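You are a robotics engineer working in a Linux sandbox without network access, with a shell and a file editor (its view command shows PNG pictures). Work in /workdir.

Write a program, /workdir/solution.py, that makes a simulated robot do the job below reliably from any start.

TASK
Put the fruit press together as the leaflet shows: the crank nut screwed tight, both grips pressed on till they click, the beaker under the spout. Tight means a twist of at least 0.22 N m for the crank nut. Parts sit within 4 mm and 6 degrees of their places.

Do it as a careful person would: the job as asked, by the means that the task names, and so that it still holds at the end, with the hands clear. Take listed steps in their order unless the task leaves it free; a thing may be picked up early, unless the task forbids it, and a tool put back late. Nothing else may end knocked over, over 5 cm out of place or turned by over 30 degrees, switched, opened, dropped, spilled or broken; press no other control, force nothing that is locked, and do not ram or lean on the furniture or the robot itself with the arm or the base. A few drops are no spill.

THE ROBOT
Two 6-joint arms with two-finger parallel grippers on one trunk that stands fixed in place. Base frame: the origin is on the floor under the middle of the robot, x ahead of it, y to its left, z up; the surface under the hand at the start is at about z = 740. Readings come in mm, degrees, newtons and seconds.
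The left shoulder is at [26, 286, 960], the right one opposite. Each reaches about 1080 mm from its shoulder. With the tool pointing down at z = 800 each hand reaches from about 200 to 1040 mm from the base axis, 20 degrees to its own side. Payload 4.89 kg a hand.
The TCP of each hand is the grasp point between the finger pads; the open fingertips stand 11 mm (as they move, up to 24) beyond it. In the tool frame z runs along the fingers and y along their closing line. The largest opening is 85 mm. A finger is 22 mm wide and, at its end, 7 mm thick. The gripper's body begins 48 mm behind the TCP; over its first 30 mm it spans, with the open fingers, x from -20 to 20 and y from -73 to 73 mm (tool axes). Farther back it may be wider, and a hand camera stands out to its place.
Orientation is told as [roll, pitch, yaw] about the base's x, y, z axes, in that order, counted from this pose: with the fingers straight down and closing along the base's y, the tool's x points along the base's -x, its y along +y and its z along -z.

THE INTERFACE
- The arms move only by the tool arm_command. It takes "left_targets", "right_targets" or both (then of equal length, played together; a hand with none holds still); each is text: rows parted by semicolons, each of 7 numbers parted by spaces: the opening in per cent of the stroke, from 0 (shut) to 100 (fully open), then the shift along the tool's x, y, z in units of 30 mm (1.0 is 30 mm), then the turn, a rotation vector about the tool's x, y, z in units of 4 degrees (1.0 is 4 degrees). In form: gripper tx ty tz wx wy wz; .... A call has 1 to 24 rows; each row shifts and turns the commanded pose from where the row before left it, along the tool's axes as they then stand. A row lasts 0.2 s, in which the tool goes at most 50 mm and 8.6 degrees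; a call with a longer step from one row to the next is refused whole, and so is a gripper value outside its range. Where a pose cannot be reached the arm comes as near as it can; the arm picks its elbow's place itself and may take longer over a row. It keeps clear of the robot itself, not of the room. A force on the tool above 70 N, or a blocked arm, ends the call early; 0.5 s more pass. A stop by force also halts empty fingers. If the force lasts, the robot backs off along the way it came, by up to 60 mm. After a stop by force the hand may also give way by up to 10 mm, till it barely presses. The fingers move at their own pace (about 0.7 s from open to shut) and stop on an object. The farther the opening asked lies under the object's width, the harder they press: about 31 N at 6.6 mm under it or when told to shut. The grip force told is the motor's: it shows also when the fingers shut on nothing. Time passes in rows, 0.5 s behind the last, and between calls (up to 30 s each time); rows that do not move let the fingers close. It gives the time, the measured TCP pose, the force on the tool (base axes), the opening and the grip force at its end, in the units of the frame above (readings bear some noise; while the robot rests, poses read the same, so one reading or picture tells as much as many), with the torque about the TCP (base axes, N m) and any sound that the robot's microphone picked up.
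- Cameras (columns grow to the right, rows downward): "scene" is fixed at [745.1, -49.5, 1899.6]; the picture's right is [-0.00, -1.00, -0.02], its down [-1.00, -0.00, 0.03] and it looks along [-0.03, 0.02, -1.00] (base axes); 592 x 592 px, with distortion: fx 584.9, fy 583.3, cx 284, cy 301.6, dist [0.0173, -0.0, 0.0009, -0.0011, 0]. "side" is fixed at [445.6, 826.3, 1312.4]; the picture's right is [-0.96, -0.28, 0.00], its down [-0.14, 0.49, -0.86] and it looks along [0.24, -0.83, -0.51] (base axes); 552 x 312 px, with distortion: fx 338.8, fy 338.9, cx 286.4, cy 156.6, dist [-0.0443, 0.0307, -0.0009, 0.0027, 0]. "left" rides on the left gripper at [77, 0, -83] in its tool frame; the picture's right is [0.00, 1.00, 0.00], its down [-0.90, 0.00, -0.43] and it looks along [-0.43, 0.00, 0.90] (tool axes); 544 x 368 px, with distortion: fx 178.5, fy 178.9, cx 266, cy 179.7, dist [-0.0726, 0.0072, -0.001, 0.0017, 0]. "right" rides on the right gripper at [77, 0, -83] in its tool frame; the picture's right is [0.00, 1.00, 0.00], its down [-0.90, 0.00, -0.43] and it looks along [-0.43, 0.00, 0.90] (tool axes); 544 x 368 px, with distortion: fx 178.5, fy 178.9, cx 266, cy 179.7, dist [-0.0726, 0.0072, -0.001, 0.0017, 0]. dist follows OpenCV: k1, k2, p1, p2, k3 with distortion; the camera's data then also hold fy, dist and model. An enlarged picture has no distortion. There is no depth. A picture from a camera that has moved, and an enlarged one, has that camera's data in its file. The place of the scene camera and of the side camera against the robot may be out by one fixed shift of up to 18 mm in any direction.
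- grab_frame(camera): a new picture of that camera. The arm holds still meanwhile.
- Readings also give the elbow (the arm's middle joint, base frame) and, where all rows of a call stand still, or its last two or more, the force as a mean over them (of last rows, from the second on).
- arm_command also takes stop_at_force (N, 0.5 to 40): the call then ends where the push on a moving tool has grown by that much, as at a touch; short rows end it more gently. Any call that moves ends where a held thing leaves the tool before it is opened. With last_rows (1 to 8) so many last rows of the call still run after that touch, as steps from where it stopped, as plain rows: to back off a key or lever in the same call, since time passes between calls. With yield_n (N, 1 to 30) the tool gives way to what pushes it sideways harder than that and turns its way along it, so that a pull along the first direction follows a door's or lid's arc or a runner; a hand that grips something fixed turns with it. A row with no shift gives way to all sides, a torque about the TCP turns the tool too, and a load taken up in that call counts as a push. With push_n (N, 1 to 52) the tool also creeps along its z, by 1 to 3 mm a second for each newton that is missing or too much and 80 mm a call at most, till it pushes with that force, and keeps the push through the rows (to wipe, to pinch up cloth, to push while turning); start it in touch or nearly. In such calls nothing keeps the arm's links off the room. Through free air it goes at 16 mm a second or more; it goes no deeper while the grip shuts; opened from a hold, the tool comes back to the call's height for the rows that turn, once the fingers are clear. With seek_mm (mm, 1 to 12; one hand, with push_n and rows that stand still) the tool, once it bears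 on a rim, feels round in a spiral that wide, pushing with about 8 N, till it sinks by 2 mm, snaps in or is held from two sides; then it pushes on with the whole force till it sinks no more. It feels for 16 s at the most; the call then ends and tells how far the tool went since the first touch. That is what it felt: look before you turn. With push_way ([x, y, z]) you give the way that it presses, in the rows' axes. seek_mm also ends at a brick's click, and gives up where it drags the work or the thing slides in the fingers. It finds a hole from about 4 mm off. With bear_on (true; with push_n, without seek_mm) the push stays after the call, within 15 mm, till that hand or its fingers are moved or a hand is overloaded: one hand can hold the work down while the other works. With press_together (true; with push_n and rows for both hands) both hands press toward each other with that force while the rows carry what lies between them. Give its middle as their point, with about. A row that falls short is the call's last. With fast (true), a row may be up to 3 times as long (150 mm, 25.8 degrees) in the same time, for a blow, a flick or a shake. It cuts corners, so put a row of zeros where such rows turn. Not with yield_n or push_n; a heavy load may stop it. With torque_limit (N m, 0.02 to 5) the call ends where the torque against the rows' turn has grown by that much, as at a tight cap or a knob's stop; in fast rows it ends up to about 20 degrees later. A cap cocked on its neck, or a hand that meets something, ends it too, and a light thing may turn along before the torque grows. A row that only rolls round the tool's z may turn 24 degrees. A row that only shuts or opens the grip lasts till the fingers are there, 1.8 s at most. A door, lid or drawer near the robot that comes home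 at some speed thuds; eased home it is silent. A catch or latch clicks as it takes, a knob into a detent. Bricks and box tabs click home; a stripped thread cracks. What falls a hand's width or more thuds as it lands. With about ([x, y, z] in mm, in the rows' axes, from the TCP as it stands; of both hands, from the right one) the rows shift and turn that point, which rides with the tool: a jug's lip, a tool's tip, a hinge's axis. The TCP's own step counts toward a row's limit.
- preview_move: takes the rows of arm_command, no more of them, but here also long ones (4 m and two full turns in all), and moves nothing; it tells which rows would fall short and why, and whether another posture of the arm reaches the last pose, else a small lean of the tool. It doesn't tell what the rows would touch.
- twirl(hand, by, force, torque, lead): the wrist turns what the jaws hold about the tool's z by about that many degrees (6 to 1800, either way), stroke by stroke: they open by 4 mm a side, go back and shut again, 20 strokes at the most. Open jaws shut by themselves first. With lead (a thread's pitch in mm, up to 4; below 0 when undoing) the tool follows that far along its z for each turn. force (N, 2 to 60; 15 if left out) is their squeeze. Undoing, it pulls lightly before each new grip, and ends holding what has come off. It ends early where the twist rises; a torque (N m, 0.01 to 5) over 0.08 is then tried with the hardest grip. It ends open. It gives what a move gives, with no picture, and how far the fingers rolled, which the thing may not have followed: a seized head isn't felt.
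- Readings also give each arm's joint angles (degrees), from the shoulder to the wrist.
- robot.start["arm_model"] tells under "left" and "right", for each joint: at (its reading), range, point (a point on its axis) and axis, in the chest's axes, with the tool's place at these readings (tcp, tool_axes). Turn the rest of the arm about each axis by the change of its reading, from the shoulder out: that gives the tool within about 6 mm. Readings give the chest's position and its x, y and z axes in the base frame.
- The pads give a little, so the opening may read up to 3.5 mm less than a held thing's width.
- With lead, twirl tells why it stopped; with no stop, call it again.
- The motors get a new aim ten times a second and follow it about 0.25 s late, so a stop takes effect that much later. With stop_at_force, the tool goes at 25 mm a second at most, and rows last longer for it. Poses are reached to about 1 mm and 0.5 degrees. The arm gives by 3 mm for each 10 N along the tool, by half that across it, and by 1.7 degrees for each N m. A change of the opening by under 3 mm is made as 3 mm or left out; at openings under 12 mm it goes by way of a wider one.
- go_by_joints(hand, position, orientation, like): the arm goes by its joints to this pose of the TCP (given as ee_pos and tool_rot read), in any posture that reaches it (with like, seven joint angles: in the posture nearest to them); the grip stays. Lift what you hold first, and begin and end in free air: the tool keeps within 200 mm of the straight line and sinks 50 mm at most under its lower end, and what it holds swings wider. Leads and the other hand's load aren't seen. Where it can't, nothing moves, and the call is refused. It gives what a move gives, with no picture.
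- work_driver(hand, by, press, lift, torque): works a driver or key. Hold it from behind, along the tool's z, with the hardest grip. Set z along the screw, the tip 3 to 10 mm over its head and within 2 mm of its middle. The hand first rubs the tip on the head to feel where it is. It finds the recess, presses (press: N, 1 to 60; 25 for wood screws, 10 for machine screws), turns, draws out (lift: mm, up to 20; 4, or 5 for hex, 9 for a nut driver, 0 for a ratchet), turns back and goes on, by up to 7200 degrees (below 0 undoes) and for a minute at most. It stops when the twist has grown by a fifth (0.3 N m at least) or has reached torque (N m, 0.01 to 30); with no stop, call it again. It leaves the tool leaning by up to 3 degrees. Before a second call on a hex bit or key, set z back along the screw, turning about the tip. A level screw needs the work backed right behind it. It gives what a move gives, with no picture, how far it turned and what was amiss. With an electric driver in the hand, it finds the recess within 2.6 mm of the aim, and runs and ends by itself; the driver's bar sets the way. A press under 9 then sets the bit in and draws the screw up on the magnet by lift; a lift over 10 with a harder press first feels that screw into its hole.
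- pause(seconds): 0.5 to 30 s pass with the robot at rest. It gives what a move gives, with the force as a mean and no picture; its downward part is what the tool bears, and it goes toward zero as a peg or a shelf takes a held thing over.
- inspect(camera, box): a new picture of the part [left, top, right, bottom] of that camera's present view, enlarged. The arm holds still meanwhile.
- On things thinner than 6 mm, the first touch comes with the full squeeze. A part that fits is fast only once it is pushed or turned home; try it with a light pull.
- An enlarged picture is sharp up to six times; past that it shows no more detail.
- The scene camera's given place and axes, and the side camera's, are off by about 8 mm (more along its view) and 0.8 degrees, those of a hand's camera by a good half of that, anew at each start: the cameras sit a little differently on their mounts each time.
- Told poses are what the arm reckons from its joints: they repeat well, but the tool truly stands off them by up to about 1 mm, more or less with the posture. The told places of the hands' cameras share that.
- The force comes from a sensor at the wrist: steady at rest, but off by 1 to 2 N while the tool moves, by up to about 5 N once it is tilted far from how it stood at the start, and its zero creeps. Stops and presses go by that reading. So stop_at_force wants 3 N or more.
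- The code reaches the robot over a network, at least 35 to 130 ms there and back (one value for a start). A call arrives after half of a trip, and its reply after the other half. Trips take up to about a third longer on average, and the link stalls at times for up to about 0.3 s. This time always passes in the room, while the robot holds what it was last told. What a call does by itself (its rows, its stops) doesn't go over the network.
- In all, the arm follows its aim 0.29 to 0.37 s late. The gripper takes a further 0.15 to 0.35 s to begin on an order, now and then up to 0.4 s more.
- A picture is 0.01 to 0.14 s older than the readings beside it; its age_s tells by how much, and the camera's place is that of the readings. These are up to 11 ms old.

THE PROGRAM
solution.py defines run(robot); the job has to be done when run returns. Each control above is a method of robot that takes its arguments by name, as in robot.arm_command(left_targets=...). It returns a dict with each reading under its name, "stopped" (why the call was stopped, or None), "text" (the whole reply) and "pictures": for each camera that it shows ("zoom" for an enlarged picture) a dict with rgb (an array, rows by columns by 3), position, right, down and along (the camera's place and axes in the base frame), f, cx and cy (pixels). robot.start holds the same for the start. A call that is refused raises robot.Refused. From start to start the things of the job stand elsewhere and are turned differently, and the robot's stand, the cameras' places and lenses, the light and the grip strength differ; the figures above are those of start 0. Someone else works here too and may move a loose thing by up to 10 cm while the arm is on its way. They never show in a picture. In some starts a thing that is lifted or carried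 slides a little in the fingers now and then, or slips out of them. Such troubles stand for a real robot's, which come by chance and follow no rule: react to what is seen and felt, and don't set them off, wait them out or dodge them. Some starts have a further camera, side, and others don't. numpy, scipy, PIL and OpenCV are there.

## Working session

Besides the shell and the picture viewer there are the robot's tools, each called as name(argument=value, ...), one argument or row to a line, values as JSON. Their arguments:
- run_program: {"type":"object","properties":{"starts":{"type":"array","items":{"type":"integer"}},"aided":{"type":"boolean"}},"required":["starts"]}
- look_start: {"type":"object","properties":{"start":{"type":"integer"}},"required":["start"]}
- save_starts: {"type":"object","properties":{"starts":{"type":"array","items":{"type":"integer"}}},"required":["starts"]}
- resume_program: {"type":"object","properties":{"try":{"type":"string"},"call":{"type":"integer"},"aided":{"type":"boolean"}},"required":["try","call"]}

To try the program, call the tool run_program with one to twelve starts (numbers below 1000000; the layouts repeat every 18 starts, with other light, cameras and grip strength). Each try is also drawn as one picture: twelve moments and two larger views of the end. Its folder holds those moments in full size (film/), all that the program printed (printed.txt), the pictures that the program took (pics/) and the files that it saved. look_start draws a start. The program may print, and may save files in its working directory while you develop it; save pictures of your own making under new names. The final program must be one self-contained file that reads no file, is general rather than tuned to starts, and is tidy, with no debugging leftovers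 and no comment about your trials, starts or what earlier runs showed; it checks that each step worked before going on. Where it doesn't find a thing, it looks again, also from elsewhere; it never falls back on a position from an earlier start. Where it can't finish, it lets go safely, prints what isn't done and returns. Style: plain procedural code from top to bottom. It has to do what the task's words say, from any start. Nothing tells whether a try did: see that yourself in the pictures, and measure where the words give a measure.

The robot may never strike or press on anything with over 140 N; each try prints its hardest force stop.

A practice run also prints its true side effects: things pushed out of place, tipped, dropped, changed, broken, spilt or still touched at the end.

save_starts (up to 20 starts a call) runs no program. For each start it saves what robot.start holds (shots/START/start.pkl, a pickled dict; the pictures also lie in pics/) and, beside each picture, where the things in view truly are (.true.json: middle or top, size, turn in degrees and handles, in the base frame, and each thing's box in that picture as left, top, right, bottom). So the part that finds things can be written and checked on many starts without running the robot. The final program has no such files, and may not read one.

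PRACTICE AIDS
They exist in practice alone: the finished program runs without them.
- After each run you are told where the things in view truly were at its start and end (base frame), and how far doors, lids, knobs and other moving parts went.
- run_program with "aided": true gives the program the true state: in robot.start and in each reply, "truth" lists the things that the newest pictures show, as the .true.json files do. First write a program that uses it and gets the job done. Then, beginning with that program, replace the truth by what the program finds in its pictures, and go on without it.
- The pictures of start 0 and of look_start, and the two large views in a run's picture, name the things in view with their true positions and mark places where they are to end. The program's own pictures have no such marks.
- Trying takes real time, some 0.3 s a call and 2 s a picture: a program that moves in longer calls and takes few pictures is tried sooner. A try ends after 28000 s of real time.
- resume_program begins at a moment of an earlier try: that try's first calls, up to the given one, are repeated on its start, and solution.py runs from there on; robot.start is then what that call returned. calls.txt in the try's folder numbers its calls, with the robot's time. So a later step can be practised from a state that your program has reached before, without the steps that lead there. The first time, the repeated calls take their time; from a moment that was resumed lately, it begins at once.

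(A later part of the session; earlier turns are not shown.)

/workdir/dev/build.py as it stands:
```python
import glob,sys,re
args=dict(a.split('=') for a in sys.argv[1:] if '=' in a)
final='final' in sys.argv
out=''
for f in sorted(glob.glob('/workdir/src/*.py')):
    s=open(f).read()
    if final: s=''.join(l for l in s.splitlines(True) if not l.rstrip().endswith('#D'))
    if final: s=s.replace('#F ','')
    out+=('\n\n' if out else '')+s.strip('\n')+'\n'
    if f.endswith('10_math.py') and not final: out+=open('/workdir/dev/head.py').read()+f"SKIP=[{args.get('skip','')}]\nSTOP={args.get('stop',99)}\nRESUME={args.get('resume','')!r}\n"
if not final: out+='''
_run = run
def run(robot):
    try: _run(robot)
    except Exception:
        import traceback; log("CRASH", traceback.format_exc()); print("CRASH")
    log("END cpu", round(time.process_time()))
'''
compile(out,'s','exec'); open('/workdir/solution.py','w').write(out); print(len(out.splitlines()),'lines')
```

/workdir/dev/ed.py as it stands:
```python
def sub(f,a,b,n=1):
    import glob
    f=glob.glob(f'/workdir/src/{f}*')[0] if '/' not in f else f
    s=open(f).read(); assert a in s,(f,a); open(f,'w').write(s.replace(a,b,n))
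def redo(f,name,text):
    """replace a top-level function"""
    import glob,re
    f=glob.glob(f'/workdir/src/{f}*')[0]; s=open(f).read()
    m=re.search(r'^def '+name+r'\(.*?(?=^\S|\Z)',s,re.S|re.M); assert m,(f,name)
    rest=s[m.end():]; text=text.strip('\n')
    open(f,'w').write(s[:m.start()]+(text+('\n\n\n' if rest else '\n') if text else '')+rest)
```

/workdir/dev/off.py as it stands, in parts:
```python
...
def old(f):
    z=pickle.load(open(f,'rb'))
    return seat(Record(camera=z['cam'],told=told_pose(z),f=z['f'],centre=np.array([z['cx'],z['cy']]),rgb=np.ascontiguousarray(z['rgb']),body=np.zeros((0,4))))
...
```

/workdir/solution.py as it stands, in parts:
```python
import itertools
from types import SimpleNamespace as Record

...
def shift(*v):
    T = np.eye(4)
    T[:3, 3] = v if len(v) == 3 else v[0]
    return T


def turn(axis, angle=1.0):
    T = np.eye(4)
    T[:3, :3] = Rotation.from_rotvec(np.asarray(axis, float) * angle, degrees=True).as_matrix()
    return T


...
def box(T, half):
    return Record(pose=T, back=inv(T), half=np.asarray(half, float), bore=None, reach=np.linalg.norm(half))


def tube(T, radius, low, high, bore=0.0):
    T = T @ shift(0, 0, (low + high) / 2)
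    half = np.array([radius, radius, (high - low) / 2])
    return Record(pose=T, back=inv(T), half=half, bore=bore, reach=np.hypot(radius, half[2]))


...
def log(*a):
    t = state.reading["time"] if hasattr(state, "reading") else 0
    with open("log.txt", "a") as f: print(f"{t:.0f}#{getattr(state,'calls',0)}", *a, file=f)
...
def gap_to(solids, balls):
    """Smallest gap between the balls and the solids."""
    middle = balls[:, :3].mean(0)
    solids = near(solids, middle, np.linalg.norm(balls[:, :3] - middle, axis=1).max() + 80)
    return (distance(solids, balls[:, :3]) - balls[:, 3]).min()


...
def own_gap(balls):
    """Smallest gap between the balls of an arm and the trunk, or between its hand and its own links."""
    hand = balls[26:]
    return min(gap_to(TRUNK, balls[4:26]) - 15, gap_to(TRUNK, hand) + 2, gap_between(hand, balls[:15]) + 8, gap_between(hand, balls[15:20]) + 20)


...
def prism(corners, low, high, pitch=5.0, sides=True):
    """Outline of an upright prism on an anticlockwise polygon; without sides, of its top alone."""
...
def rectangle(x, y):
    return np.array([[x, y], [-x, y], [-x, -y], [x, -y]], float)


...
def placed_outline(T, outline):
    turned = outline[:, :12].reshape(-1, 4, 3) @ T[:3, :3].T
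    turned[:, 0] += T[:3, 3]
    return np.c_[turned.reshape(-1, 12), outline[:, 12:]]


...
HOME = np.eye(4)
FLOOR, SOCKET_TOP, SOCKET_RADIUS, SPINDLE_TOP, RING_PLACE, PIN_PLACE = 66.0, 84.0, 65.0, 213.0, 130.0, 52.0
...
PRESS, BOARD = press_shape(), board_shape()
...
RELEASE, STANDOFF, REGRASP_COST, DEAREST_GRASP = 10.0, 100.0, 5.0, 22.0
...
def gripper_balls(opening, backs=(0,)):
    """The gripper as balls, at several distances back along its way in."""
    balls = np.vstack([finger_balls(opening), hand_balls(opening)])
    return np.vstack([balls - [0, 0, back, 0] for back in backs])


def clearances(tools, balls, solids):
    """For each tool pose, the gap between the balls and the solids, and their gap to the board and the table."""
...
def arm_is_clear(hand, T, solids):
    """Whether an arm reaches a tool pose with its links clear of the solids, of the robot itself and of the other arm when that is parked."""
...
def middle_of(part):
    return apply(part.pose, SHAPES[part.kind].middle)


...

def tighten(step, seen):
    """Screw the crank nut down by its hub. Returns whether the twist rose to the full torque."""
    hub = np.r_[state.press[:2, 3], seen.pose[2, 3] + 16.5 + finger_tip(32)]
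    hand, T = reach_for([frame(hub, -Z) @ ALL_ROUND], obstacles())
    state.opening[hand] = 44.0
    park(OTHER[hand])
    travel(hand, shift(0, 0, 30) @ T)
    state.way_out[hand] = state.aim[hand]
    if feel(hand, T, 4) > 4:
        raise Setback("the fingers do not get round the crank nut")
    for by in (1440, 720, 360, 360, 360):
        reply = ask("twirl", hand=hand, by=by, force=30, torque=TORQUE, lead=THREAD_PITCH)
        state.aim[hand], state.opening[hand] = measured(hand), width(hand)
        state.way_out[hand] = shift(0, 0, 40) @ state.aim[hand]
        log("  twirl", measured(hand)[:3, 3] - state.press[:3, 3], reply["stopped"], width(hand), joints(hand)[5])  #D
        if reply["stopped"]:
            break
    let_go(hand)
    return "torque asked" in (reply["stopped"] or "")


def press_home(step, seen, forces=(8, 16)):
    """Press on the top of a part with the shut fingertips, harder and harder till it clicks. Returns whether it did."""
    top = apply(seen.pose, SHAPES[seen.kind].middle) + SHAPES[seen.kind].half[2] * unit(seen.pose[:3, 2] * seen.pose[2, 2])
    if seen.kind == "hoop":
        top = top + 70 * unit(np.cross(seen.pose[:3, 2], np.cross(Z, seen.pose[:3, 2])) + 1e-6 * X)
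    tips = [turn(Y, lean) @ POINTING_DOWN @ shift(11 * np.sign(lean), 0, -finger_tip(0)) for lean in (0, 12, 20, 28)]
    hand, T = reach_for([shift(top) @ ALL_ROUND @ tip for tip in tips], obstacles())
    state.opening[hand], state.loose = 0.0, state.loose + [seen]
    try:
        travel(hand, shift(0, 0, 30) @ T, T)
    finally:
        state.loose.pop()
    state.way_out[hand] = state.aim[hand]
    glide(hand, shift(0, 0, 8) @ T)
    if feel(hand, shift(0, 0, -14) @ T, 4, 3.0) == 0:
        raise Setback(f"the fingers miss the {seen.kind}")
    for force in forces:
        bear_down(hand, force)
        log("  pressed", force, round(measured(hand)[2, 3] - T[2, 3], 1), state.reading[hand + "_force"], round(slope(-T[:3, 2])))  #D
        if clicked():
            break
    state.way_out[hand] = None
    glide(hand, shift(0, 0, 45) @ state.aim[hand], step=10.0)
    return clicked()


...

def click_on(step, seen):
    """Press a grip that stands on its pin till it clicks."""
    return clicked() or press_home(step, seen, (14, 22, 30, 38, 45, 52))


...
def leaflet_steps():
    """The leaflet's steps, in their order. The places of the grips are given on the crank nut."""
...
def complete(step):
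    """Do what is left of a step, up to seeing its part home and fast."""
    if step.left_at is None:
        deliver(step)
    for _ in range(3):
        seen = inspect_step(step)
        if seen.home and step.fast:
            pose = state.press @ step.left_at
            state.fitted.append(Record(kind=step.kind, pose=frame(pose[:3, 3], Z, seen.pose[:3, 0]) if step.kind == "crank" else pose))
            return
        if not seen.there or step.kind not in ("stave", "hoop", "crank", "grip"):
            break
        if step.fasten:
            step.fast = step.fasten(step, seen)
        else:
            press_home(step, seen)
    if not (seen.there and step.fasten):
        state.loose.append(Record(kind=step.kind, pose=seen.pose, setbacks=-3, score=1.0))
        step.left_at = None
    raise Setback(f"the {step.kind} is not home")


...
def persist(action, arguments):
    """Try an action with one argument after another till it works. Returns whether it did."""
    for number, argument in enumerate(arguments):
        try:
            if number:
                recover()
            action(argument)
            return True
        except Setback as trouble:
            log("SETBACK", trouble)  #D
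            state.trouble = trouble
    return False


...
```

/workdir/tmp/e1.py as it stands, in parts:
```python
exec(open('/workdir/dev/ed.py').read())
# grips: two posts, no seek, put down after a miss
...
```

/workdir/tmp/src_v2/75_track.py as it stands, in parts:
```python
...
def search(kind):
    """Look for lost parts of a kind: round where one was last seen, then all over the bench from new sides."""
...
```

```bash
cd /workdir && python -c "
import cv2,glob,numpy as np
fs=sorted(glob.glob('runs/022_*/film.png')); im=cv2.imread(fs[0]); print(im.shape)
"; grep -n -B6 -A14 "not there" runs/022_start63/log.txt | cut -c1-260; sed -n '/STEP 16/,$p' runs/022_start72/log.txt | grep -E "STEP|held|  set|pressed|sight|twirl  |heard" | cut -c1-140; grep -n -B12 -A8 "does not find" runs/022_start70/log.txt | cut -c1-200;  grep -n -B8 -A3 "cannot be set in" runs/022_start64/log.txt | cut -c1-200
```

```text
(1000, 1280, 3)
206-1021#545   anchor right [-0.5  0.1  0.   0.1] 0.42 336
207-1021#545   sight stave [71. 71.] [ 0.   0.8  0.7  0.7 -0.4  1.1]
208-1021#545 STEP 13 cpu 146
209-1032#551 update [211.7 432.7 752. ] 95 3 1 st77
210-1032#551 shove left [216.7 362.1 768.1] [ -0.  117.9   0. ] [-0.6 -0.  -0.8] -90 3
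211-1050#555 SETBACK the stave cannot be grasped
212:1058#562   not there [220.1 560.2 919.2] [-20.   29.3  17.1   8.4  13.4  54.5] [-69.6 -40.7 148.5 105.7  97.8  52.8] [-95.1 -44.9 149.2  92.9  89.8 -26.8] time: 1058.3
213-left_ee_pos: [182.6, 561.6, 907.2]
214-left_tool_rot: [-5.4, 10.1, 67.8]
215-left_force: [-0.9, -0.2, 0.9]
216-left_wrist_torque: [0.06, -0.08, 0.02]
217-left_opening: 0.0
218-left_grasp_force: 22.0
219-left_joint angles: [-95.1, -44.9, 0.0, 149.2, 92.9, 89.8, -26.8]
220-left_elbow: [94.1, 122.0, 1261.0]
221-left hand
222-1061#564 update [204.9 547.5 744.7] 95 3 1 st56
223-1061#564 pick stave left [202.9 544.8 745.4] size 31 45 cost 12.8 tilt 40 False
224-1067#567   last look 0.54 0.6 66
225-1072#569   shut 30.8 27.7 [-0.3, -0.5, 2.3]
226-1084#574   held left stave [57. 76. 58. 59. 58.] [ 3.8  0.2  2.5  0.2 -1.4 -0.2] 4.3
1240#655 STEP 16 cpu 178
1266#673   held right crank [58. 59. 58. 48. 35. 31. 32. 28. 24.] [ 0.6 -0.2 -0.1  0.7  0.7 -0.1] 0.9
1270#676   set True 0.2 [-0.7, 1.0, -2.8]
1278#685   sight crank [18. 67.] [-0.1 -0.  11.3  0.7  0.3 69. ]
1480#699   sight crank [28. 63.] [ -0.6  -0.4   0.2   0.4   0.4 149.4]
1480#699 STEP 17 cpu 182
1516#718   held right grip [46. 46. 21. 28. 21.] [ 1.9  0.  -0.7 -0.6 -1.5 -0.7] 1.9
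1520#724   held right grip [73. 73. 42. 35. 28.] [ 0.5 -1.2  0.  -2.2 -0.7 -2.3] 1.1
1525#727   set True 1.8 [0.0, 1.9, 5.3]
1528#733   sight grip [54. 56.] [ 0.1 -0.1  0.6  0.4  0.  -1.4]
1542#739   pressed 14 -0.0 [-1.1, 0.3, 13.0] 0
1542#740     reply arm_command ['heard: snap'] ['stopped', 'text', 'heard', 'truth', 'pictures']
1544#740   pressed 22 -1.0 [-2.0, 0.3, 21.5] 0
1546#745   sight grip [45. 45.] [ 0.3 -0.5  0.6 -2.1  0.4  0.2]
1546#745 STEP 18 cpu 186
1584#763   held right grip [65. 65. 53. 49. 55.] [-0.6 -0.9  2.3 -0.2  1.8  0.6] 2.4
1588#768   held right grip [75. 75. 61. 52. 53.] [ 0.3  0.1 -0.4  0.1 -0.2 -0.3] 0.5
1592#771   set True 0.5 [1.1, 2.4, 7.1]
1596#777   sight grip [74. 84.] [ 0.1 -0.2  1.8 -0.3 -0.7  0. ]
1604#781   pressed 14 -1.2 [-0.3, 1.2, 14.0] 0
1604#782     reply arm_command ['heard: snap'] ['stopped', 'text', 'heard', 'truth', 'pictures']
1606#782   pressed 22 -2.3 [-0.4, 1.1, 22.7] 0
1608#787   sight grip [59. 59.] [ 0.4 -0.2  0.7 -0.1  0.5  0.6]
1608#787 STEP 19 cpu 189
1640#805   held left beaker [59. 57. 43. 47. 25.] [-0.5  0.1  0.  -0.7  0.1  0.3] 0.6
1649#811   set True 2.0 [0.4, -0.4, 0.0]
1652#817   sight beaker [59. 59.] [ 0.1  0.3  0.1  0.2 -0.7 -2.5]
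31-227#136   anchor right [-0.2 -0.8 -0.4  0.1] 0.45 435
32-227#136   sight plate [73. 73.] [ 0.4 -0.4  1.1 -0.   0.2 -1.4]
33-227#136 STEP 2 cpu 66
34-235#142 update [ 411.5 -212.6  769.2] 95 3 2 bl73 bl73
35-235#142 pick block right [ 411.5 -212.6  768.7] size 48 62 cost 4.7 tilt 35 True
36-242#145   last look 0.8 1.4 77
37-246#147   shut 47.3 36.7 [-0.3, 0.6, -0.4]
38-255#152   anchor left [-0.8  0.7 -0.4 -0.3] 0.58 417
39-255#154   anchor right [ 0.1 -0.7 -0.5  0.3] 0.52 336
40-255#154   held right block [70. 71. 36. 64. 33.] [ 0.1  0.  -1.   0.   0.7 -0. ] 1.2
41-258#156   feel right 92.1 [-0.2, 0.4, -1.0] [-53.6  -0.1 -74.9   0.1   0.2   0. ]
42-258#156   set True 96.1 [-0.2, 0.4, -1.0]
43:258#156 SETBACK the block does not find its place
44-262#162   anchor left [-1.1  0.7 -0.2 -0.3] 0.58 378
45-262#164   anchor right [ 0.  -0.6 -0.4  0.2] 0.51 327
46-262#164   held right block [76. 76. 37. 31. 34.] [-0.3 -0.2  1.1 -0.2 -0.2  0.2] 1.2
47-270#167   feel right 6.8 [-0.1, 0.8, 0.7] [-4.3 -0.2 -5.2 -0.2 -0.1  0.2]
48-270#167   set True 0.8 [-0.1, 0.8, 0.7]
49-273#171   anchor left [-1.1  0.7 -0.2 -0.3] 0.56 378
50-273#173   anchor right [ 0.2 -0.5  0.3  0.2] 0.49 379
51-273#173   sight block [75. 75.] [ 0.4  0.   0.5 -0.4  0.5  0.4]
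299-1568#817   anchor left [-1.2  0.4 -0.2  0.1] 0.55 208
300-1568#819   anchor right [ 0.1  0.2 -0.1  0. ] 0.47 233
301-1568#819   sight grip [61. 61.] [ 0.8  0.3  0.8 -0.1 -0.1 -1. ]
302-1568#819 STEP 18 cpu 205
303-1577#825 update [ 348.6 -412.1  751.5] 95 3 1 gr77
304-1577#825 pick grip right [ 348.8 -412.5  750.1] size 23 37 cost 7.1 tilt 5 True
305-1582#828   last look 0.73 0.4 32
306-1586#830   shut 22.8 40.4 [0.4, 1.4, 1.0]
307:1589#831 SETBACK the grip cannot be set in as it is held
308:1590#832 SETBACK the grip cannot be set in as it is held
309:1591#833 SETBACK the grip cannot be set in as it is held
310-1592#834 put down right grip [ 419.4 -280.1  751.7]
311-1600#836   feel right 19.5 [0.3, 1.2, 1.1] [  1.5  -0.1 -19.5   0.1  -0.2   0. ]
312-1608#844 update [ 400.9 -281.3  762.6] 95 3 1 gr79
```

View /workdir/runs/022_start66/film.png

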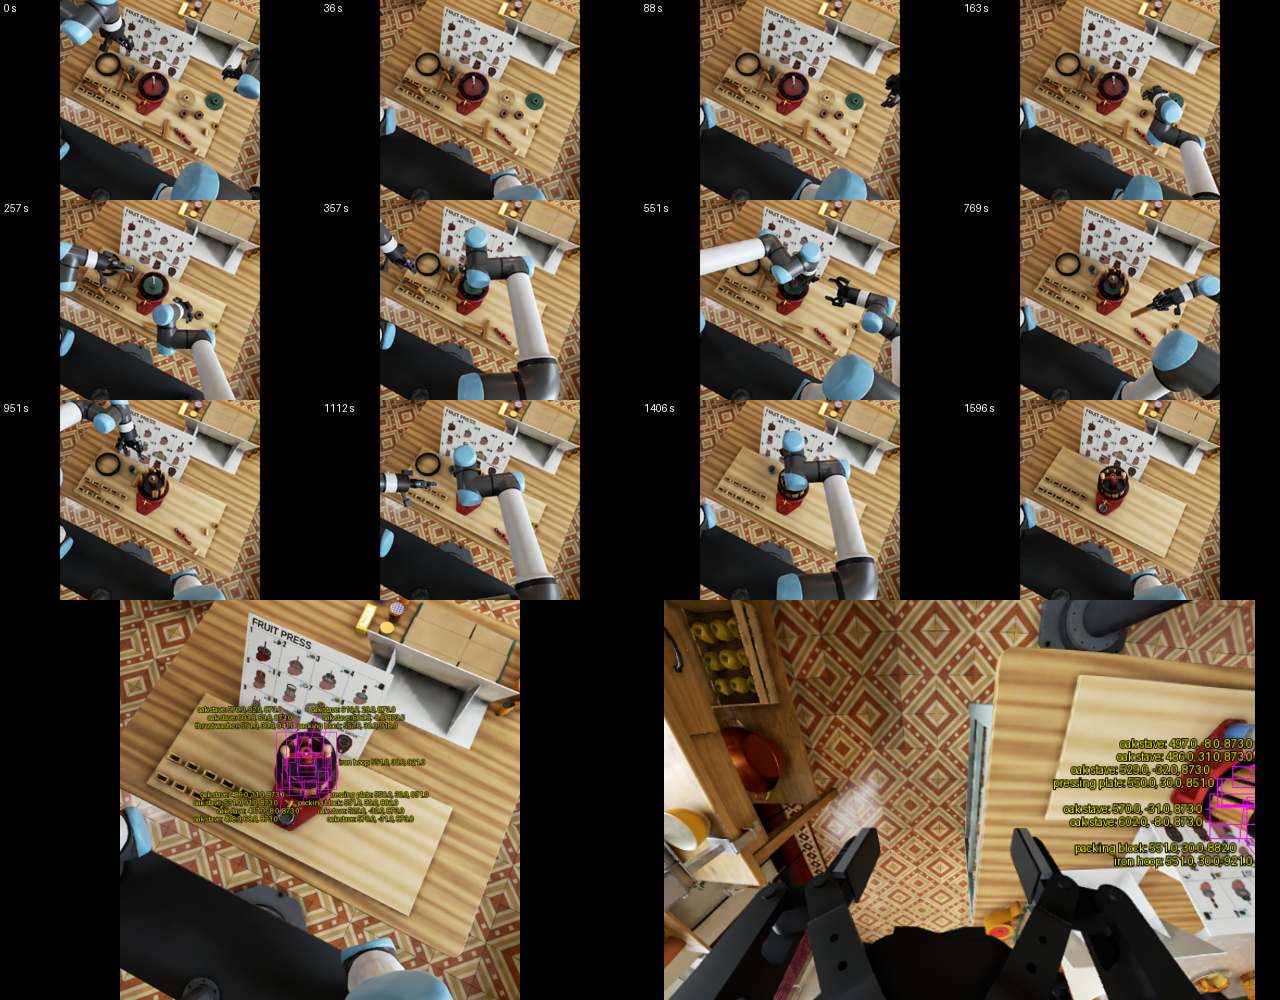

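```bash
cd /workdir && cp -r src tmp/src_022 && python dev/build.py final && cat > dev/lint.py <<'EOF'
import ast,builtins,re,collections
src=open('/workdir/solution.py').read(); tree=ast.parse(src)
loads=collections.Counter(n.id for n in ast.walk(tree) if isinstance(n,ast.Name) and isinstance(n.ctx,ast.Load))
top=set()
for n in tree.body:
    if isinstance(n,(ast.FunctionDef,ast.ClassDef)): top.add(n.name)
    elif isinstance(n,(ast.Import,ast.ImportFrom)): top|={(a.asname or a.name) for a in n.names}
    else: top|={m.id for m in ast.walk(n) if isinstance(m,ast.Name) and isinstance(m.ctx,ast.Store)}
print('unused top:',sorted(t for t in top if not loads[t]))
for f in tree.body:
    if not isinstance(f,ast.FunctionDef): continue
    st={m.id for m in ast.walk(f) if isinstance(m,ast.Name) and isinstance(m.ctx,ast.Store)}|{m.arg for m in ast.walk(f) if isinstance(m,ast.arg)}|{m.name for m in ast.walk(f) if isinstance(m,(ast.FunctionDef,ast.ExceptHandler)) and m is not f and m.name}
    ld={m.id for m in ast.walk(f) if isinstance(m,ast.Name) and isinstance(m.ctx,ast.Load)}
    if st-ld-{'_'}: print(f.name,'unused',st-ld-{'_'})
    if ld-st-top-set(dir(builtins)): print(f.name,'UNDEFINED',ld-st-top-set(dir(builtins)))
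    if st&top: print(f.name,'shadows',st&top)
at=collections.Counter(n.attr for n in ast.walk(tree) if isinstance(n,ast.Attribute) and isinstance(n.ctx,ast.Load))
stored={n.attr for n in ast.walk(tree) if isinstance(n,ast.Attribute) and isinstance(n.ctx,ast.Store)}|{k.arg for n in ast.walk(tree) if isinstance(n,ast.Call) and getattr(n.func,'id','')=='Record' for k in n.keywords if k.arg}
print('attrs never read:',sorted(a for a in stored if not at[a]))
print('longest line',max(map(len,src.splitlines())), sum(len(l)>150 for l in src.splitlines()))
print([l for l in src.splitlines() if re.search(r'\blog\(|#D|#F|open\(|truth|pickle|print\(',l)])
EOF
python dev/lint.py; grep -n "#" solution.py | grep -v "# ------" | cut -c1-200
```

```text
2089 lines
unused top: ['run']
distance shadows {'r', 'side'}
joints_for shadows {'r'}
downward shadows {'lean'}
look_around shadows {'lean'}
lathe shadows {'r', 'side'}
shape_of shadows {'side'}
visible shadows {'side'}
turned_part shadows {'r'}
press_shape shadows {'r', 'side'}
board_shape shadows {'side'}
crank_shape shadows {'side'}
rate shadows {'side'}
find_press shadows {'yaw'}
find_bench shadows {'yaw'}
resting_poses shadows {'yaw'}
stave_guesses shadows {'side'}
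end_grasp shadows {'lean'}
stave_grasps shadows {'lean'}
meeting shadows {'yaw'}
urgency shadows {'lean'}
calibration_views shadows {'lean', 'side'}
bench_views shadows {'side'}
sight_part shadows {'yaw', 'lean'}
shove shadows {'lean'}
tighten unused {'step'}
press_home unused {'step'}
press_home shadows {'lean'}
leaflet_steps shadows {'side'}
attrs never read: []
longest line 168 9
['    image = np.log(image + 30)', '        print(f"Not done: {\', \'.join(step.name for step in left)}. Stopped because {state.trouble}.")']
10:# Lengths are in mm, angles in degrees, poses are 4 x 4 matrices in the base frame.
644:# A shape's outline is a table with one row for each short piece of edge: point, direction and the normals of its two faces.
645:# The flank of a round body is given by a point on its axis, with its radius and flare in the last two columns.
1134:# A grasp is a tool pose in the part's own frame, with the width between the fingers and a cost.
1135:# A direct one may set the part in its place; after any other the part is handed over or put down and grasped anew.
1843:        held.setbacks += 2 * (held.kind == "grip")  # a grip that has caught may have swung round between the pads
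1981:        glide(hand, shift(0, 0, 3) @ state.aim[hand])  # takes the inner finger off the staves before it opens
```

```bash
cd /workdir && sed -n 60,110p src/10_math.py && cat src/20_arm.py src/50_edges.py
```

```text
def untwist(T):
    return np.r_[T[:3, 3], Rotation.from_matrix(T[:3, :3]).as_rotvec(degrees=True)]


def apart(A, B):
    """Distance and angle between two poses."""
    v = untwist(inv(A) @ B)
    return np.linalg.norm(v[:3]), np.linalg.norm(v[3:])


def slope(axis):
    """Angle between an axis and straight up."""
    return np.degrees(np.arccos(np.clip(axis[2], -1, 1)))


def heading(v):
    return np.degrees(np.arctan2(v[1], v[0]))


def box(T, half):
    return Record(pose=T, back=inv(T), half=np.asarray(half, float), bore=None, reach=np.linalg.norm(half))


def tube(T, radius, low, high, bore=0.0):
    T = T @ shift(0, 0, (low + high) / 2)
    half = np.array([radius, radius, (high - low) / 2])
    return Record(pose=T, back=inv(T), half=half, bore=bore, reach=np.hypot(radius, half[2]))


def moved(solids, T):
    return [Record(**{**vars(s), "pose": T @ s.pose, "back": s.back @ inv(T)}) for s in solids]


def distance(solids, points):
    """Signed distance from each point to the nearest of the solids."""
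    best = np.full(points.shape[:-1], 1e3)
    for s in solids:
        p = apply(s.back, points)
        if s.bore is None:
            d = np.abs(p) - s.half
        else:
            r = np.hypot(p[..., 0], p[..., 1])
            side = np.maximum(r - s.half[0], s.bore - r) if s.bore else r - s.half[0]
            d = np.stack([side, np.abs(p[..., 2]) - s.half[2]], -1)
        best = np.minimum(best, np.sqrt((np.maximum(d, 0) ** 2).sum(-1)) + np.minimum(d.max(-1), 0))
    return best


def near(solids, point, radius):
    return [s for s in solids if np.linalg.norm(s.pose[:3, 3] - point) < radius + s.reach]


# ---------------------------------------------------------------- the robot's body

MIRROR = {"right": np.diag([1.0, 1, 1, 1]), "left": np.diag([1.0, -1, 1, 1])}
ARM_FOOT = np.array([60.0, -420.0, 960.0])
JOINT_LOW = np.array([-110, -60, 14, -40, 14, -168.0])
JOINT_HIGH = np.array([110, 100, 157, 225, 166, 168.0])
JOINT_COST = np.array([1.5, 1.5, 1.0, 0.8, 0.8, 0.5])
PARKED = np.array([-48.0, -5.0, 100.0, 95.0, 90.0, -48.0])
TRUNK = [box(shift(0, 0, 777), [161, 572, 22]), tube(shift(-60, 0, 0), 45, 800, 1700)]
TABLE_TOP = 740.0


def arm_points(hand, q):
    """Tool pose and the corners of the arm's links at the joint angles q."""
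    s, c = np.sin(np.radians(q)), np.cos(np.radians(q))
    ahead, across = np.array([c[0], s[0], 0]), np.array([-s[0], c[0], 0])
    fore, pitch = np.radians(q[1] + q[2]), np.radians(q[1] + q[2] - q[3])
    shoulder = ARM_FOOT + 138 * across
    elbow = shoulder + 425 * (s[1] * ahead + c[1] * Z)
    inner_elbow = elbow - 131 * across
    wrist = inner_elbow + 392 * (np.sin(fore) * ahead + np.cos(fore) * Z)
    out, down = np.cos(pitch) * ahead - np.sin(pitch) * Z, -np.sin(pitch) * ahead - np.cos(pitch) * Z
    knuckle = wrist + 127 * across
    centre = knuckle + 100 * out
    z = s[4] * down + c[4] * across
    T = frame(centre + 242 * z, z, -c[5] * out - s[5] * np.cross(z, out))
    corners = np.array([shoulder, elbow, inner_elbow, wrist, knuckle, centre])
    return MIRROR[hand] @ T @ MIRROR[hand], apply(MIRROR[hand], corners)


def joints_for(hand, T):
    """Joint angles of the elbow-up posture at a tool pose, or None if it is out of easy reach."""
    T = MIRROR[hand] @ T @ MIRROR[hand]
    x, z = T[:3, 0], T[:3, 2]
    centre = T[:3, 3] - 242 * z - ARM_FOOT
    span = np.hypot(centre[0], centre[1])
    if span < 200:
        return None
    pan = np.arctan2(centre[1], centre[0]) - np.arcsin(134 / span)
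    ahead, across = np.array([np.cos(pan), np.sin(pan), 0]), np.array([-np.sin(pan), np.cos(pan), 0])
    pitch = np.arctan2(-z @ ahead, -z[2])
    out = np.cos(pitch) * ahead - np.sin(pitch) * Z
    r, h = centre @ ahead - 100 * np.cos(pitch), centre[2] + 100 * np.sin(pitch)
    bend = np.arccos(np.clip((r * r + h * h - 425**2 - 392**2) / (2 * 425 * 392), -1, 1))
    lift = np.arctan2(r, h) - np.arctan2(392 * np.sin(bend), 425 + 392 * np.cos(bend))
    roll = np.arctan2(-x @ np.cross(z, out), -x @ out)
    q = np.degrees([pan, lift, bend, lift + bend - pitch, np.arccos(np.clip(z @ across, -1, 1)), roll])
    return q if np.all(q > JOINT_LOW) and np.all(q < JOINT_HIGH) else None


def finger_tip(opening):
    """How far the fingertips stand beyond the TCP."""
    return 24.2 - 13.2 * (max(opening - 6, 0) / 79) ** 2.2


def balls_along(a, b, radius, count):
    return np.c_[np.linspace(a, b, count), np.full(count, float(radius))]


def finger_balls(opening):
    """Both finger ends as small balls (x, y, z, radius) in the tool frame."""
    tip, gap = finger_tip(opening), opening / 2
    rows = [balls_along([-8, gap + 3.6, tip - back], [8, gap + 3.6, tip - back], 3.6, 5) for back in (3.2, 8)]
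    rows += [balls_along([-10.5, gap + out, tip - 0.5], [10.5, gap + out, tip - 0.5], 0.5, 4) for out in (0.5, 6.5)]
    rows += [balls_along([-5, gap + 6.3, tip - back], [5, gap + 6.3, tip - back], 6.3, 3) for back in range(12, 37, 6)]
    one = np.vstack(rows)
    return np.vstack([one, one * [1, -1, 1, 1]])


def hand_balls(opening):
    """The gripper behind its finger ends, with the camera and the box across from it, as balls in the tool frame."""
    tip, gap = finger_tip(opening), opening / 2
    rows = [balls_along([x, gap + 9, tip - 43], [1.3 * x, 14, -66], 8, 5) for x in (-9, 9)]
    rows += [balls_along([x, gap + 23, tip - 50], [x, 60, -62 - 0.3 * opening], 10, 5) for x in (-5, 5)]
    rows += [balls_along([0, 10, -68], [0, 50, -80], 20, 3), balls_along([-40, 9, -96], [-40, 9, -112], 18, 2)]
    one = np.vstack(rows)
    camera = np.vstack([balls_along([46, 0, -119], [63, 0, -112], 13, 2), [86, 0, -101, 26]])
    return np.vstack([one, one * [1, -1, 1, 1], balls_along([0, 0, -108], [0, 0, -282], 43, 7), camera])


def placed_balls(T, balls):
    return np.c_[apply(T, balls[:, :3]), balls[:, 3]]


def link_balls(hand, q):
    """Upper arm (8 balls), forearm (10) and wrist (8) as balls in the base frame."""
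    shoulder, elbow, inner_elbow, wrist, knuckle, centre = arm_points(hand, q)[1]
    return np.vstack([balls_along(shoulder, elbow, 62, 8), balls_along(inner_elbow, wrist, 50, 10),
                      balls_along(1.2 * wrist - 0.2 * knuckle, knuckle, 50, 4), balls_along(1.3 * knuckle - 0.3 * centre, centre, 50, 4)])


def body_balls(hand, q, opening):
    T = arm_points(hand, q)[0]
    return np.vstack([link_balls(hand, q), placed_balls(T, np.vstack([hand_balls(opening), finger_balls(opening)]))])


def gap_between(a, b):
    return (np.linalg.norm(a[:, None, :3] - b[None, :, :3], axis=2) - a[:, None, 3] - b[None, :, 3]).min()


def gap_to(solids, balls):
    """Smallest gap between the balls and the solids."""
    middle = balls[:, :3].mean(0)
    solids = near(solids, middle, np.linalg.norm(balls[:, :3] - middle, axis=1).max() + 80)
    return (distance(solids, balls[:, :3]) - balls[:, 3]).min()

# ---------------------------------------------------------------- edges in pictures

BINS = 12
ANGLE_WEIGHT = 3.5


def robot_depth(view):
    """For each block of 4 x 4 pixels of a picture, how far off the robot's own body is; infinite where it does not show."""
    height, breadth = view.rgb.shape[:2]
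    body = view.body[np.linalg.norm(view.body[:, :3] - view.eye, axis=1) > view.body[:, 3] + 28]
    offset, depth = body[:, :3] - view.eye, []
    tangent = (offset**2).sum(1) - (body[:, 3] + 1.5) ** 2
    for sight in unit(rays(view, np.mgrid[1.5:breadth + 1.5:4, 1.5:height + 1.5:4].T)):
        along = sight @ offset.T
        chord = along**2 - tangent
        depth.append(np.where((chord > 0) & (along > 0), along - np.sqrt(np.abs(chord)), np.inf).min(1, initial=np.inf))
    return np.array(depth, np.float32)


def masked(view, rows, columns):
    return np.isfinite(view.depth[rows // 4, columns // 4])


def study(view):
    """Find the sharp colour edges of a view to a fraction of a pixel, and index them by place and direction."""
    if hasattr(view, "tree"):
        return view
    image = cv2.GaussianBlur(view.rgb.astype(np.float32), (0, 0), 0.9)
    image = np.log(image + 30)
    grey = image.mean(2, keepdims=True)
    image = grey + 1.4 * (image - grey)
    gx, gy = (cv2.Scharr(image, -1, *order) / 32 for order in ((1, 0), (0, 1)))
    xx, xy, yy = (gx * gx).mean(2), (gx * gy).mean(2), (gy * gy).mean(2)
    strength = np.sqrt((xx + yy) / 2 + np.hypot((xx - yy) / 2, xy))
    angle = 0.5 * np.arctan2(cv2.GaussianBlur(2 * xy, (0, 0), 1.2), cv2.GaussianBlur(xx - yy, (0, 0), 1.2))
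    nx, ny = np.cos(angle), np.sin(angle)
    rows, columns = np.indices(strength.shape, np.float32)
    beside = {k: cv2.remap(strength, columns + k * nx, rows + k * ny, cv2.INTER_LINEAR, borderMode=cv2.BORDER_REPLICATE) for k in (-3, -1, 1, 3)}
    view.depth = robot_depth(view)
    peak = (strength >= beside[1]) & (strength > beside[-1])
    sharp = strength - np.minimum(beside[3], beside[-3]) / 2 - (beside[3] + beside[-3]) / 4
    peak &= sharp > 0.3 * strength
    weak, strong = peak & (sharp > 0.0045), peak & (sharp > 0.011)
    labels, _ = ndimage.label(weak, np.ones((3, 3)))
    kept = (np.bincount(labels[strong], minlength=labels.max() + 1) >= 3) & (np.bincount(labels.ravel()) >= 7)
    edge = weak & kept[labels]
    offset = 0.5 * (beside[1] - beside[-1])[edge] / (2 * strength - beside[1] - beside[-1])[edge]
    view.normals = np.c_[nx[edge], ny[edge]]
    view.cells = np.nonzero(edge)
    view.edges = np.c_[columns[edge], rows[edge]] + offset[:, None] * view.normals
    view.angles = angle[edge] % np.pi
    view.tree = cKDTree(edge_keys(view.edges, view.angles))
    view.claimed = np.zeros(len(view.edges), bool)
    map_edges(view)
    return view


def map_edges(view):
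    """For each direction, a half-size map of how near the unclaimed edges are, less the mean round about."""
    blur, maps = max(1.2, 1.25 * view.scale), []
    covered = masked(view, *np.indices(view.rgb.shape[:2])[:, ::2, ::2])
    for k in range(BINS):
        alike = (np.abs((view.angles - k * np.pi / BINS + np.pi / 2) % np.pi - np.pi / 2) < 1.1 * np.pi / BINS) & ~view.claimed
        free = np.ones(covered.shape, np.uint8)
        free[view.cells[0][alike] // 2, view.cells[1][alike] // 2] = 0
        close = np.exp(-np.minimum(cv2.distanceTransform(free, cv2.DIST_L2, 3), 50) / blur)
        maps.append(close - cv2.blur(close, (int(10 * blur) | 1,) * 2))
    view.pull = np.where(covered, -128, np.rint(100 * np.array(maps))).astype(np.int8)


def edge_keys(pixels, angles):
    return np.c_[pixels, ANGLE_WEIGHT * np.cos(2 * angles), ANGLE_WEIGHT * np.sin(2 * angles)]
```

```bash
cd /workdir && cat > tmp/e3.py <<'EOF'
exec(open('/workdir/dev/ed.py').read())
sub('85','def tighten(step, seen):','def tighten(seen):')
sub('85','def press_home(step, seen, forces','def press_home(seen, forces')
sub('85','def click_on(step, seen):','def click_on(seen):')
sub('85','press_home(step, seen, (14','press_home(seen, (14')
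sub('85','step.fasten(step, seen)','step.fasten(seen)')
sub('85','press_home(step, seen)','press_home(seen)')
sub('85','''    """Try an action with one argument after another till it works. Returns whether it did."""''',
'''    """Try an action with one argument after another till it works. Returns whether it did.

    A fit that has nothing to work on counts as a setback too."""''')
sub('85','except Setback as trouble:\n            log("SETBACK", trouble)  #D','except (Setback, ValueError, IndexError) as trouble:\n            log("SETBACK", trouble if isinstance(trouble, Setback) else "CRASH " + __import__("traceback").format_exc())  #D')
sub('10','import itertools\n','''"""Put the fruit press together as the leaflet shows.

The hand cameras are calibrated on the bench, and the press and the parts are found by fitting their outlines to the edges
in the pictures. Then, step by step: pick a part up, see how it sits in the fingers, set it in by feel, fasten it, and look
that it is home. After a setback the step is tried afresh from new pictures.
"""
import itertools
''')
EOF
python tmp/e3.py && python dev/build.py final && awk 'length>140{print FILENAME": "FNR": "length}' solution.py | wc -l; grep -nE '^.{151,}$' src/*.py | grep -v '#D$'
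```

```text
2097 lines
32
src/45_calibrate.py:62:        lens = np.concatenate([np.broadcast_to(np.eye(2), (len(p), 2, 2)), -(p[:, :2] / depth)[:, :, None]], 2) * (f / depth * trust[:, None])[:, :, None]
src/60_shapes.py:18:    outline += [placed_outline(turn(Z, 36 * k) @ shift(SOCKET_RADIUS, 0, 0), prism(rectangle(8.3, 17.9), FLOOR, SOCKET_TOP, sides=False)) for k in range(10)]
src/60_shapes.py:33:        solids += [box(shift(x + side, y, 8), [2.5, 21.5, 8]) for side in (-8.5, 8.5)] + [box(shift(x, y + side, 8), [11, 2.5, 8]) for side in (-19, 19)]
src/60_shapes.py:47:        outline += [placed_outline(T, edge_rows([16, 5 * side, z], [42, 5 * side, z], Y * side, Z * np.sign(z - 9), 4)) for side in (-1, 1) for z in (4, 14)]
src/60_shapes.py:58:    "plate": turned_part([(0, 0), (54, 0), (54, 8), (21, 8), (21, 26), (9.5, 26), (7.5, 24)], [tube(HOME, 54, 0, 8, 7.5), tube(HOME, 21, 8, 26, 7.5)]),
src/70_grasps.py:49:        found += [grasp([0, corner - past, z], apply(turn(X, lean), -Y), X, 31, cost + more, False) for past, more in ((8, 0), (3.5, 0.5), (1.5, 2), (0, 4), (-1.3, 7))]
src/70_grasps.py:160:            if min(min(gap_to(solids, body[8:]), own_gap(body)) for body in bodies) > 20 and all(arm_is_clear(hand, start, solids) for hand, start in starts):
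src/75_track.py:81:        part.setbacks = max([old.setbacks for old in inside if old.kind == part.kind and np.linalg.norm(middle_of(old) - middle_of(part)) < 20], default=0)
src/80_hands.py:159:        if clearances(T[None], gripper_balls(held.size + RELEASE, (0, 50)), solids)[0][0] > 3 and arm_is_clear(hand, T, solids) and arm_is_clear(hand, above, solids):
```

```bash
cd /workdir && cat > tmp/e4.py <<'EOF'
exec(open('/workdir/dev/ed.py').read())
sub('45','''        lens = np.concatenate([np.broadcast_to(np.eye(2), (len(p), 2, 2)), -(p[:, :2] / depth)[:, :, None]], 2) * (f / depth * trust[:, None])[:, :, None]
''','''        lens = np.concatenate([np.broadcast_to(np.eye(2), (len(p), 2, 2)), -(p[:, :2] / depth)[:, :, None]], 2)
        lens *= (f / depth * trust[:, None])[:, :, None]
''')
sub('60','''    outline += [placed_outline(turn(Z, 36 * k) @ shift(SOCKET_RADIUS, 0, 0), prism(rectangle(8.3, 17.9), FLOOR, SOCKET_TOP, sides=False)) for k in range(10)]
''','''    socket = prism(rectangle(8.3, 17.9), FLOOR, SOCKET_TOP, sides=False)
    outline += [placed_outline(turn(Z, 36 * k) @ shift(SOCKET_RADIUS, 0, 0), socket) for k in range(10)]
''')
sub('60','''for side in (-8.5, 8.5)] + [box(''','''for side in (-8.5, 8.5)]
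        solids += [box(''')
sub('60','''Z * np.sign(z - 9), 4)) for side''','''Z * np.sign(z - 9), 4))
                    for side''')
sub('60','''(9.5, 26), (7.5, 24)], [tube(HOME, 54, 0, 8''','''(9.5, 26), (7.5, 24)],
                         [tube(HOME, 54, 0, 8''')
sub('70','''X, 31, cost + more, False) for past''','''X, 31, cost + more, False)
                  for past''')
sub('70','''            if min(min(gap_to(solids, body[8:]), own_gap(body)) for body in bodies) > 20 and all(''','''            least = min(min(gap_to(solids, body[8:]), own_gap(body)) for body in bodies)
            if least > 20 and all(''')
sub('75','''        part.setbacks = max([old.setbacks for old in inside if old.kind == part.kind and np.linalg.norm(middle_of(old) - middle_of(part)) < 20], default=0)
''','''        same = [old for old in inside if old.kind == part.kind and np.linalg.norm(middle_of(old) - middle_of(part)) < 20]
        part.setbacks = max([old.setbacks for old in same], default=0)
''')
sub('80','''        if clearances(T[None], gripper_balls(held.size + RELEASE, (0, 50)), solids)[0][0] > 3 and arm_is_clear(''','''        gap = clearances(T[None], gripper_balls(held.size + RELEASE, (0, 50)), solids)[0][0]
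        if gap > 3 and arm_is_clear(''')
EOF
python tmp/e4.py && python dev/build.py final && python dev/lint.py | grep -v shadows && OMP_NUM_THREADS=1 python -c "
import importlib.util,numpy as np
s=importlib.util.spec_from_file_location('s','solution.py'); m=importlib.util.module_from_spec(s); s.loader.exec_module(m); print(len(m.leaflet_steps()), m.PRESS.outline.shape, len(m.BOARD.solids))" && OMP_NUM_THREADS=1 python dev/t6.py 1 && cp solution.py tmp/final_a.py
```

```text
2106 lines
unused top: ['run']
attrs never read: []
longest line 150 0
['    image = np.log(image + 30)', '        print(f"Not done: {\', \'.join(step.name for step in left)}. Stopped because {state.trouble}.")']
20 (754, 14) 41
1 30s dir4 plr4 blr5 blr2 l+10 l2 l3 l+9 l+9 l+8 l+9 r+11 r+11 l+17 hol2 war2 crr2 grr4 grr4 bel3
```

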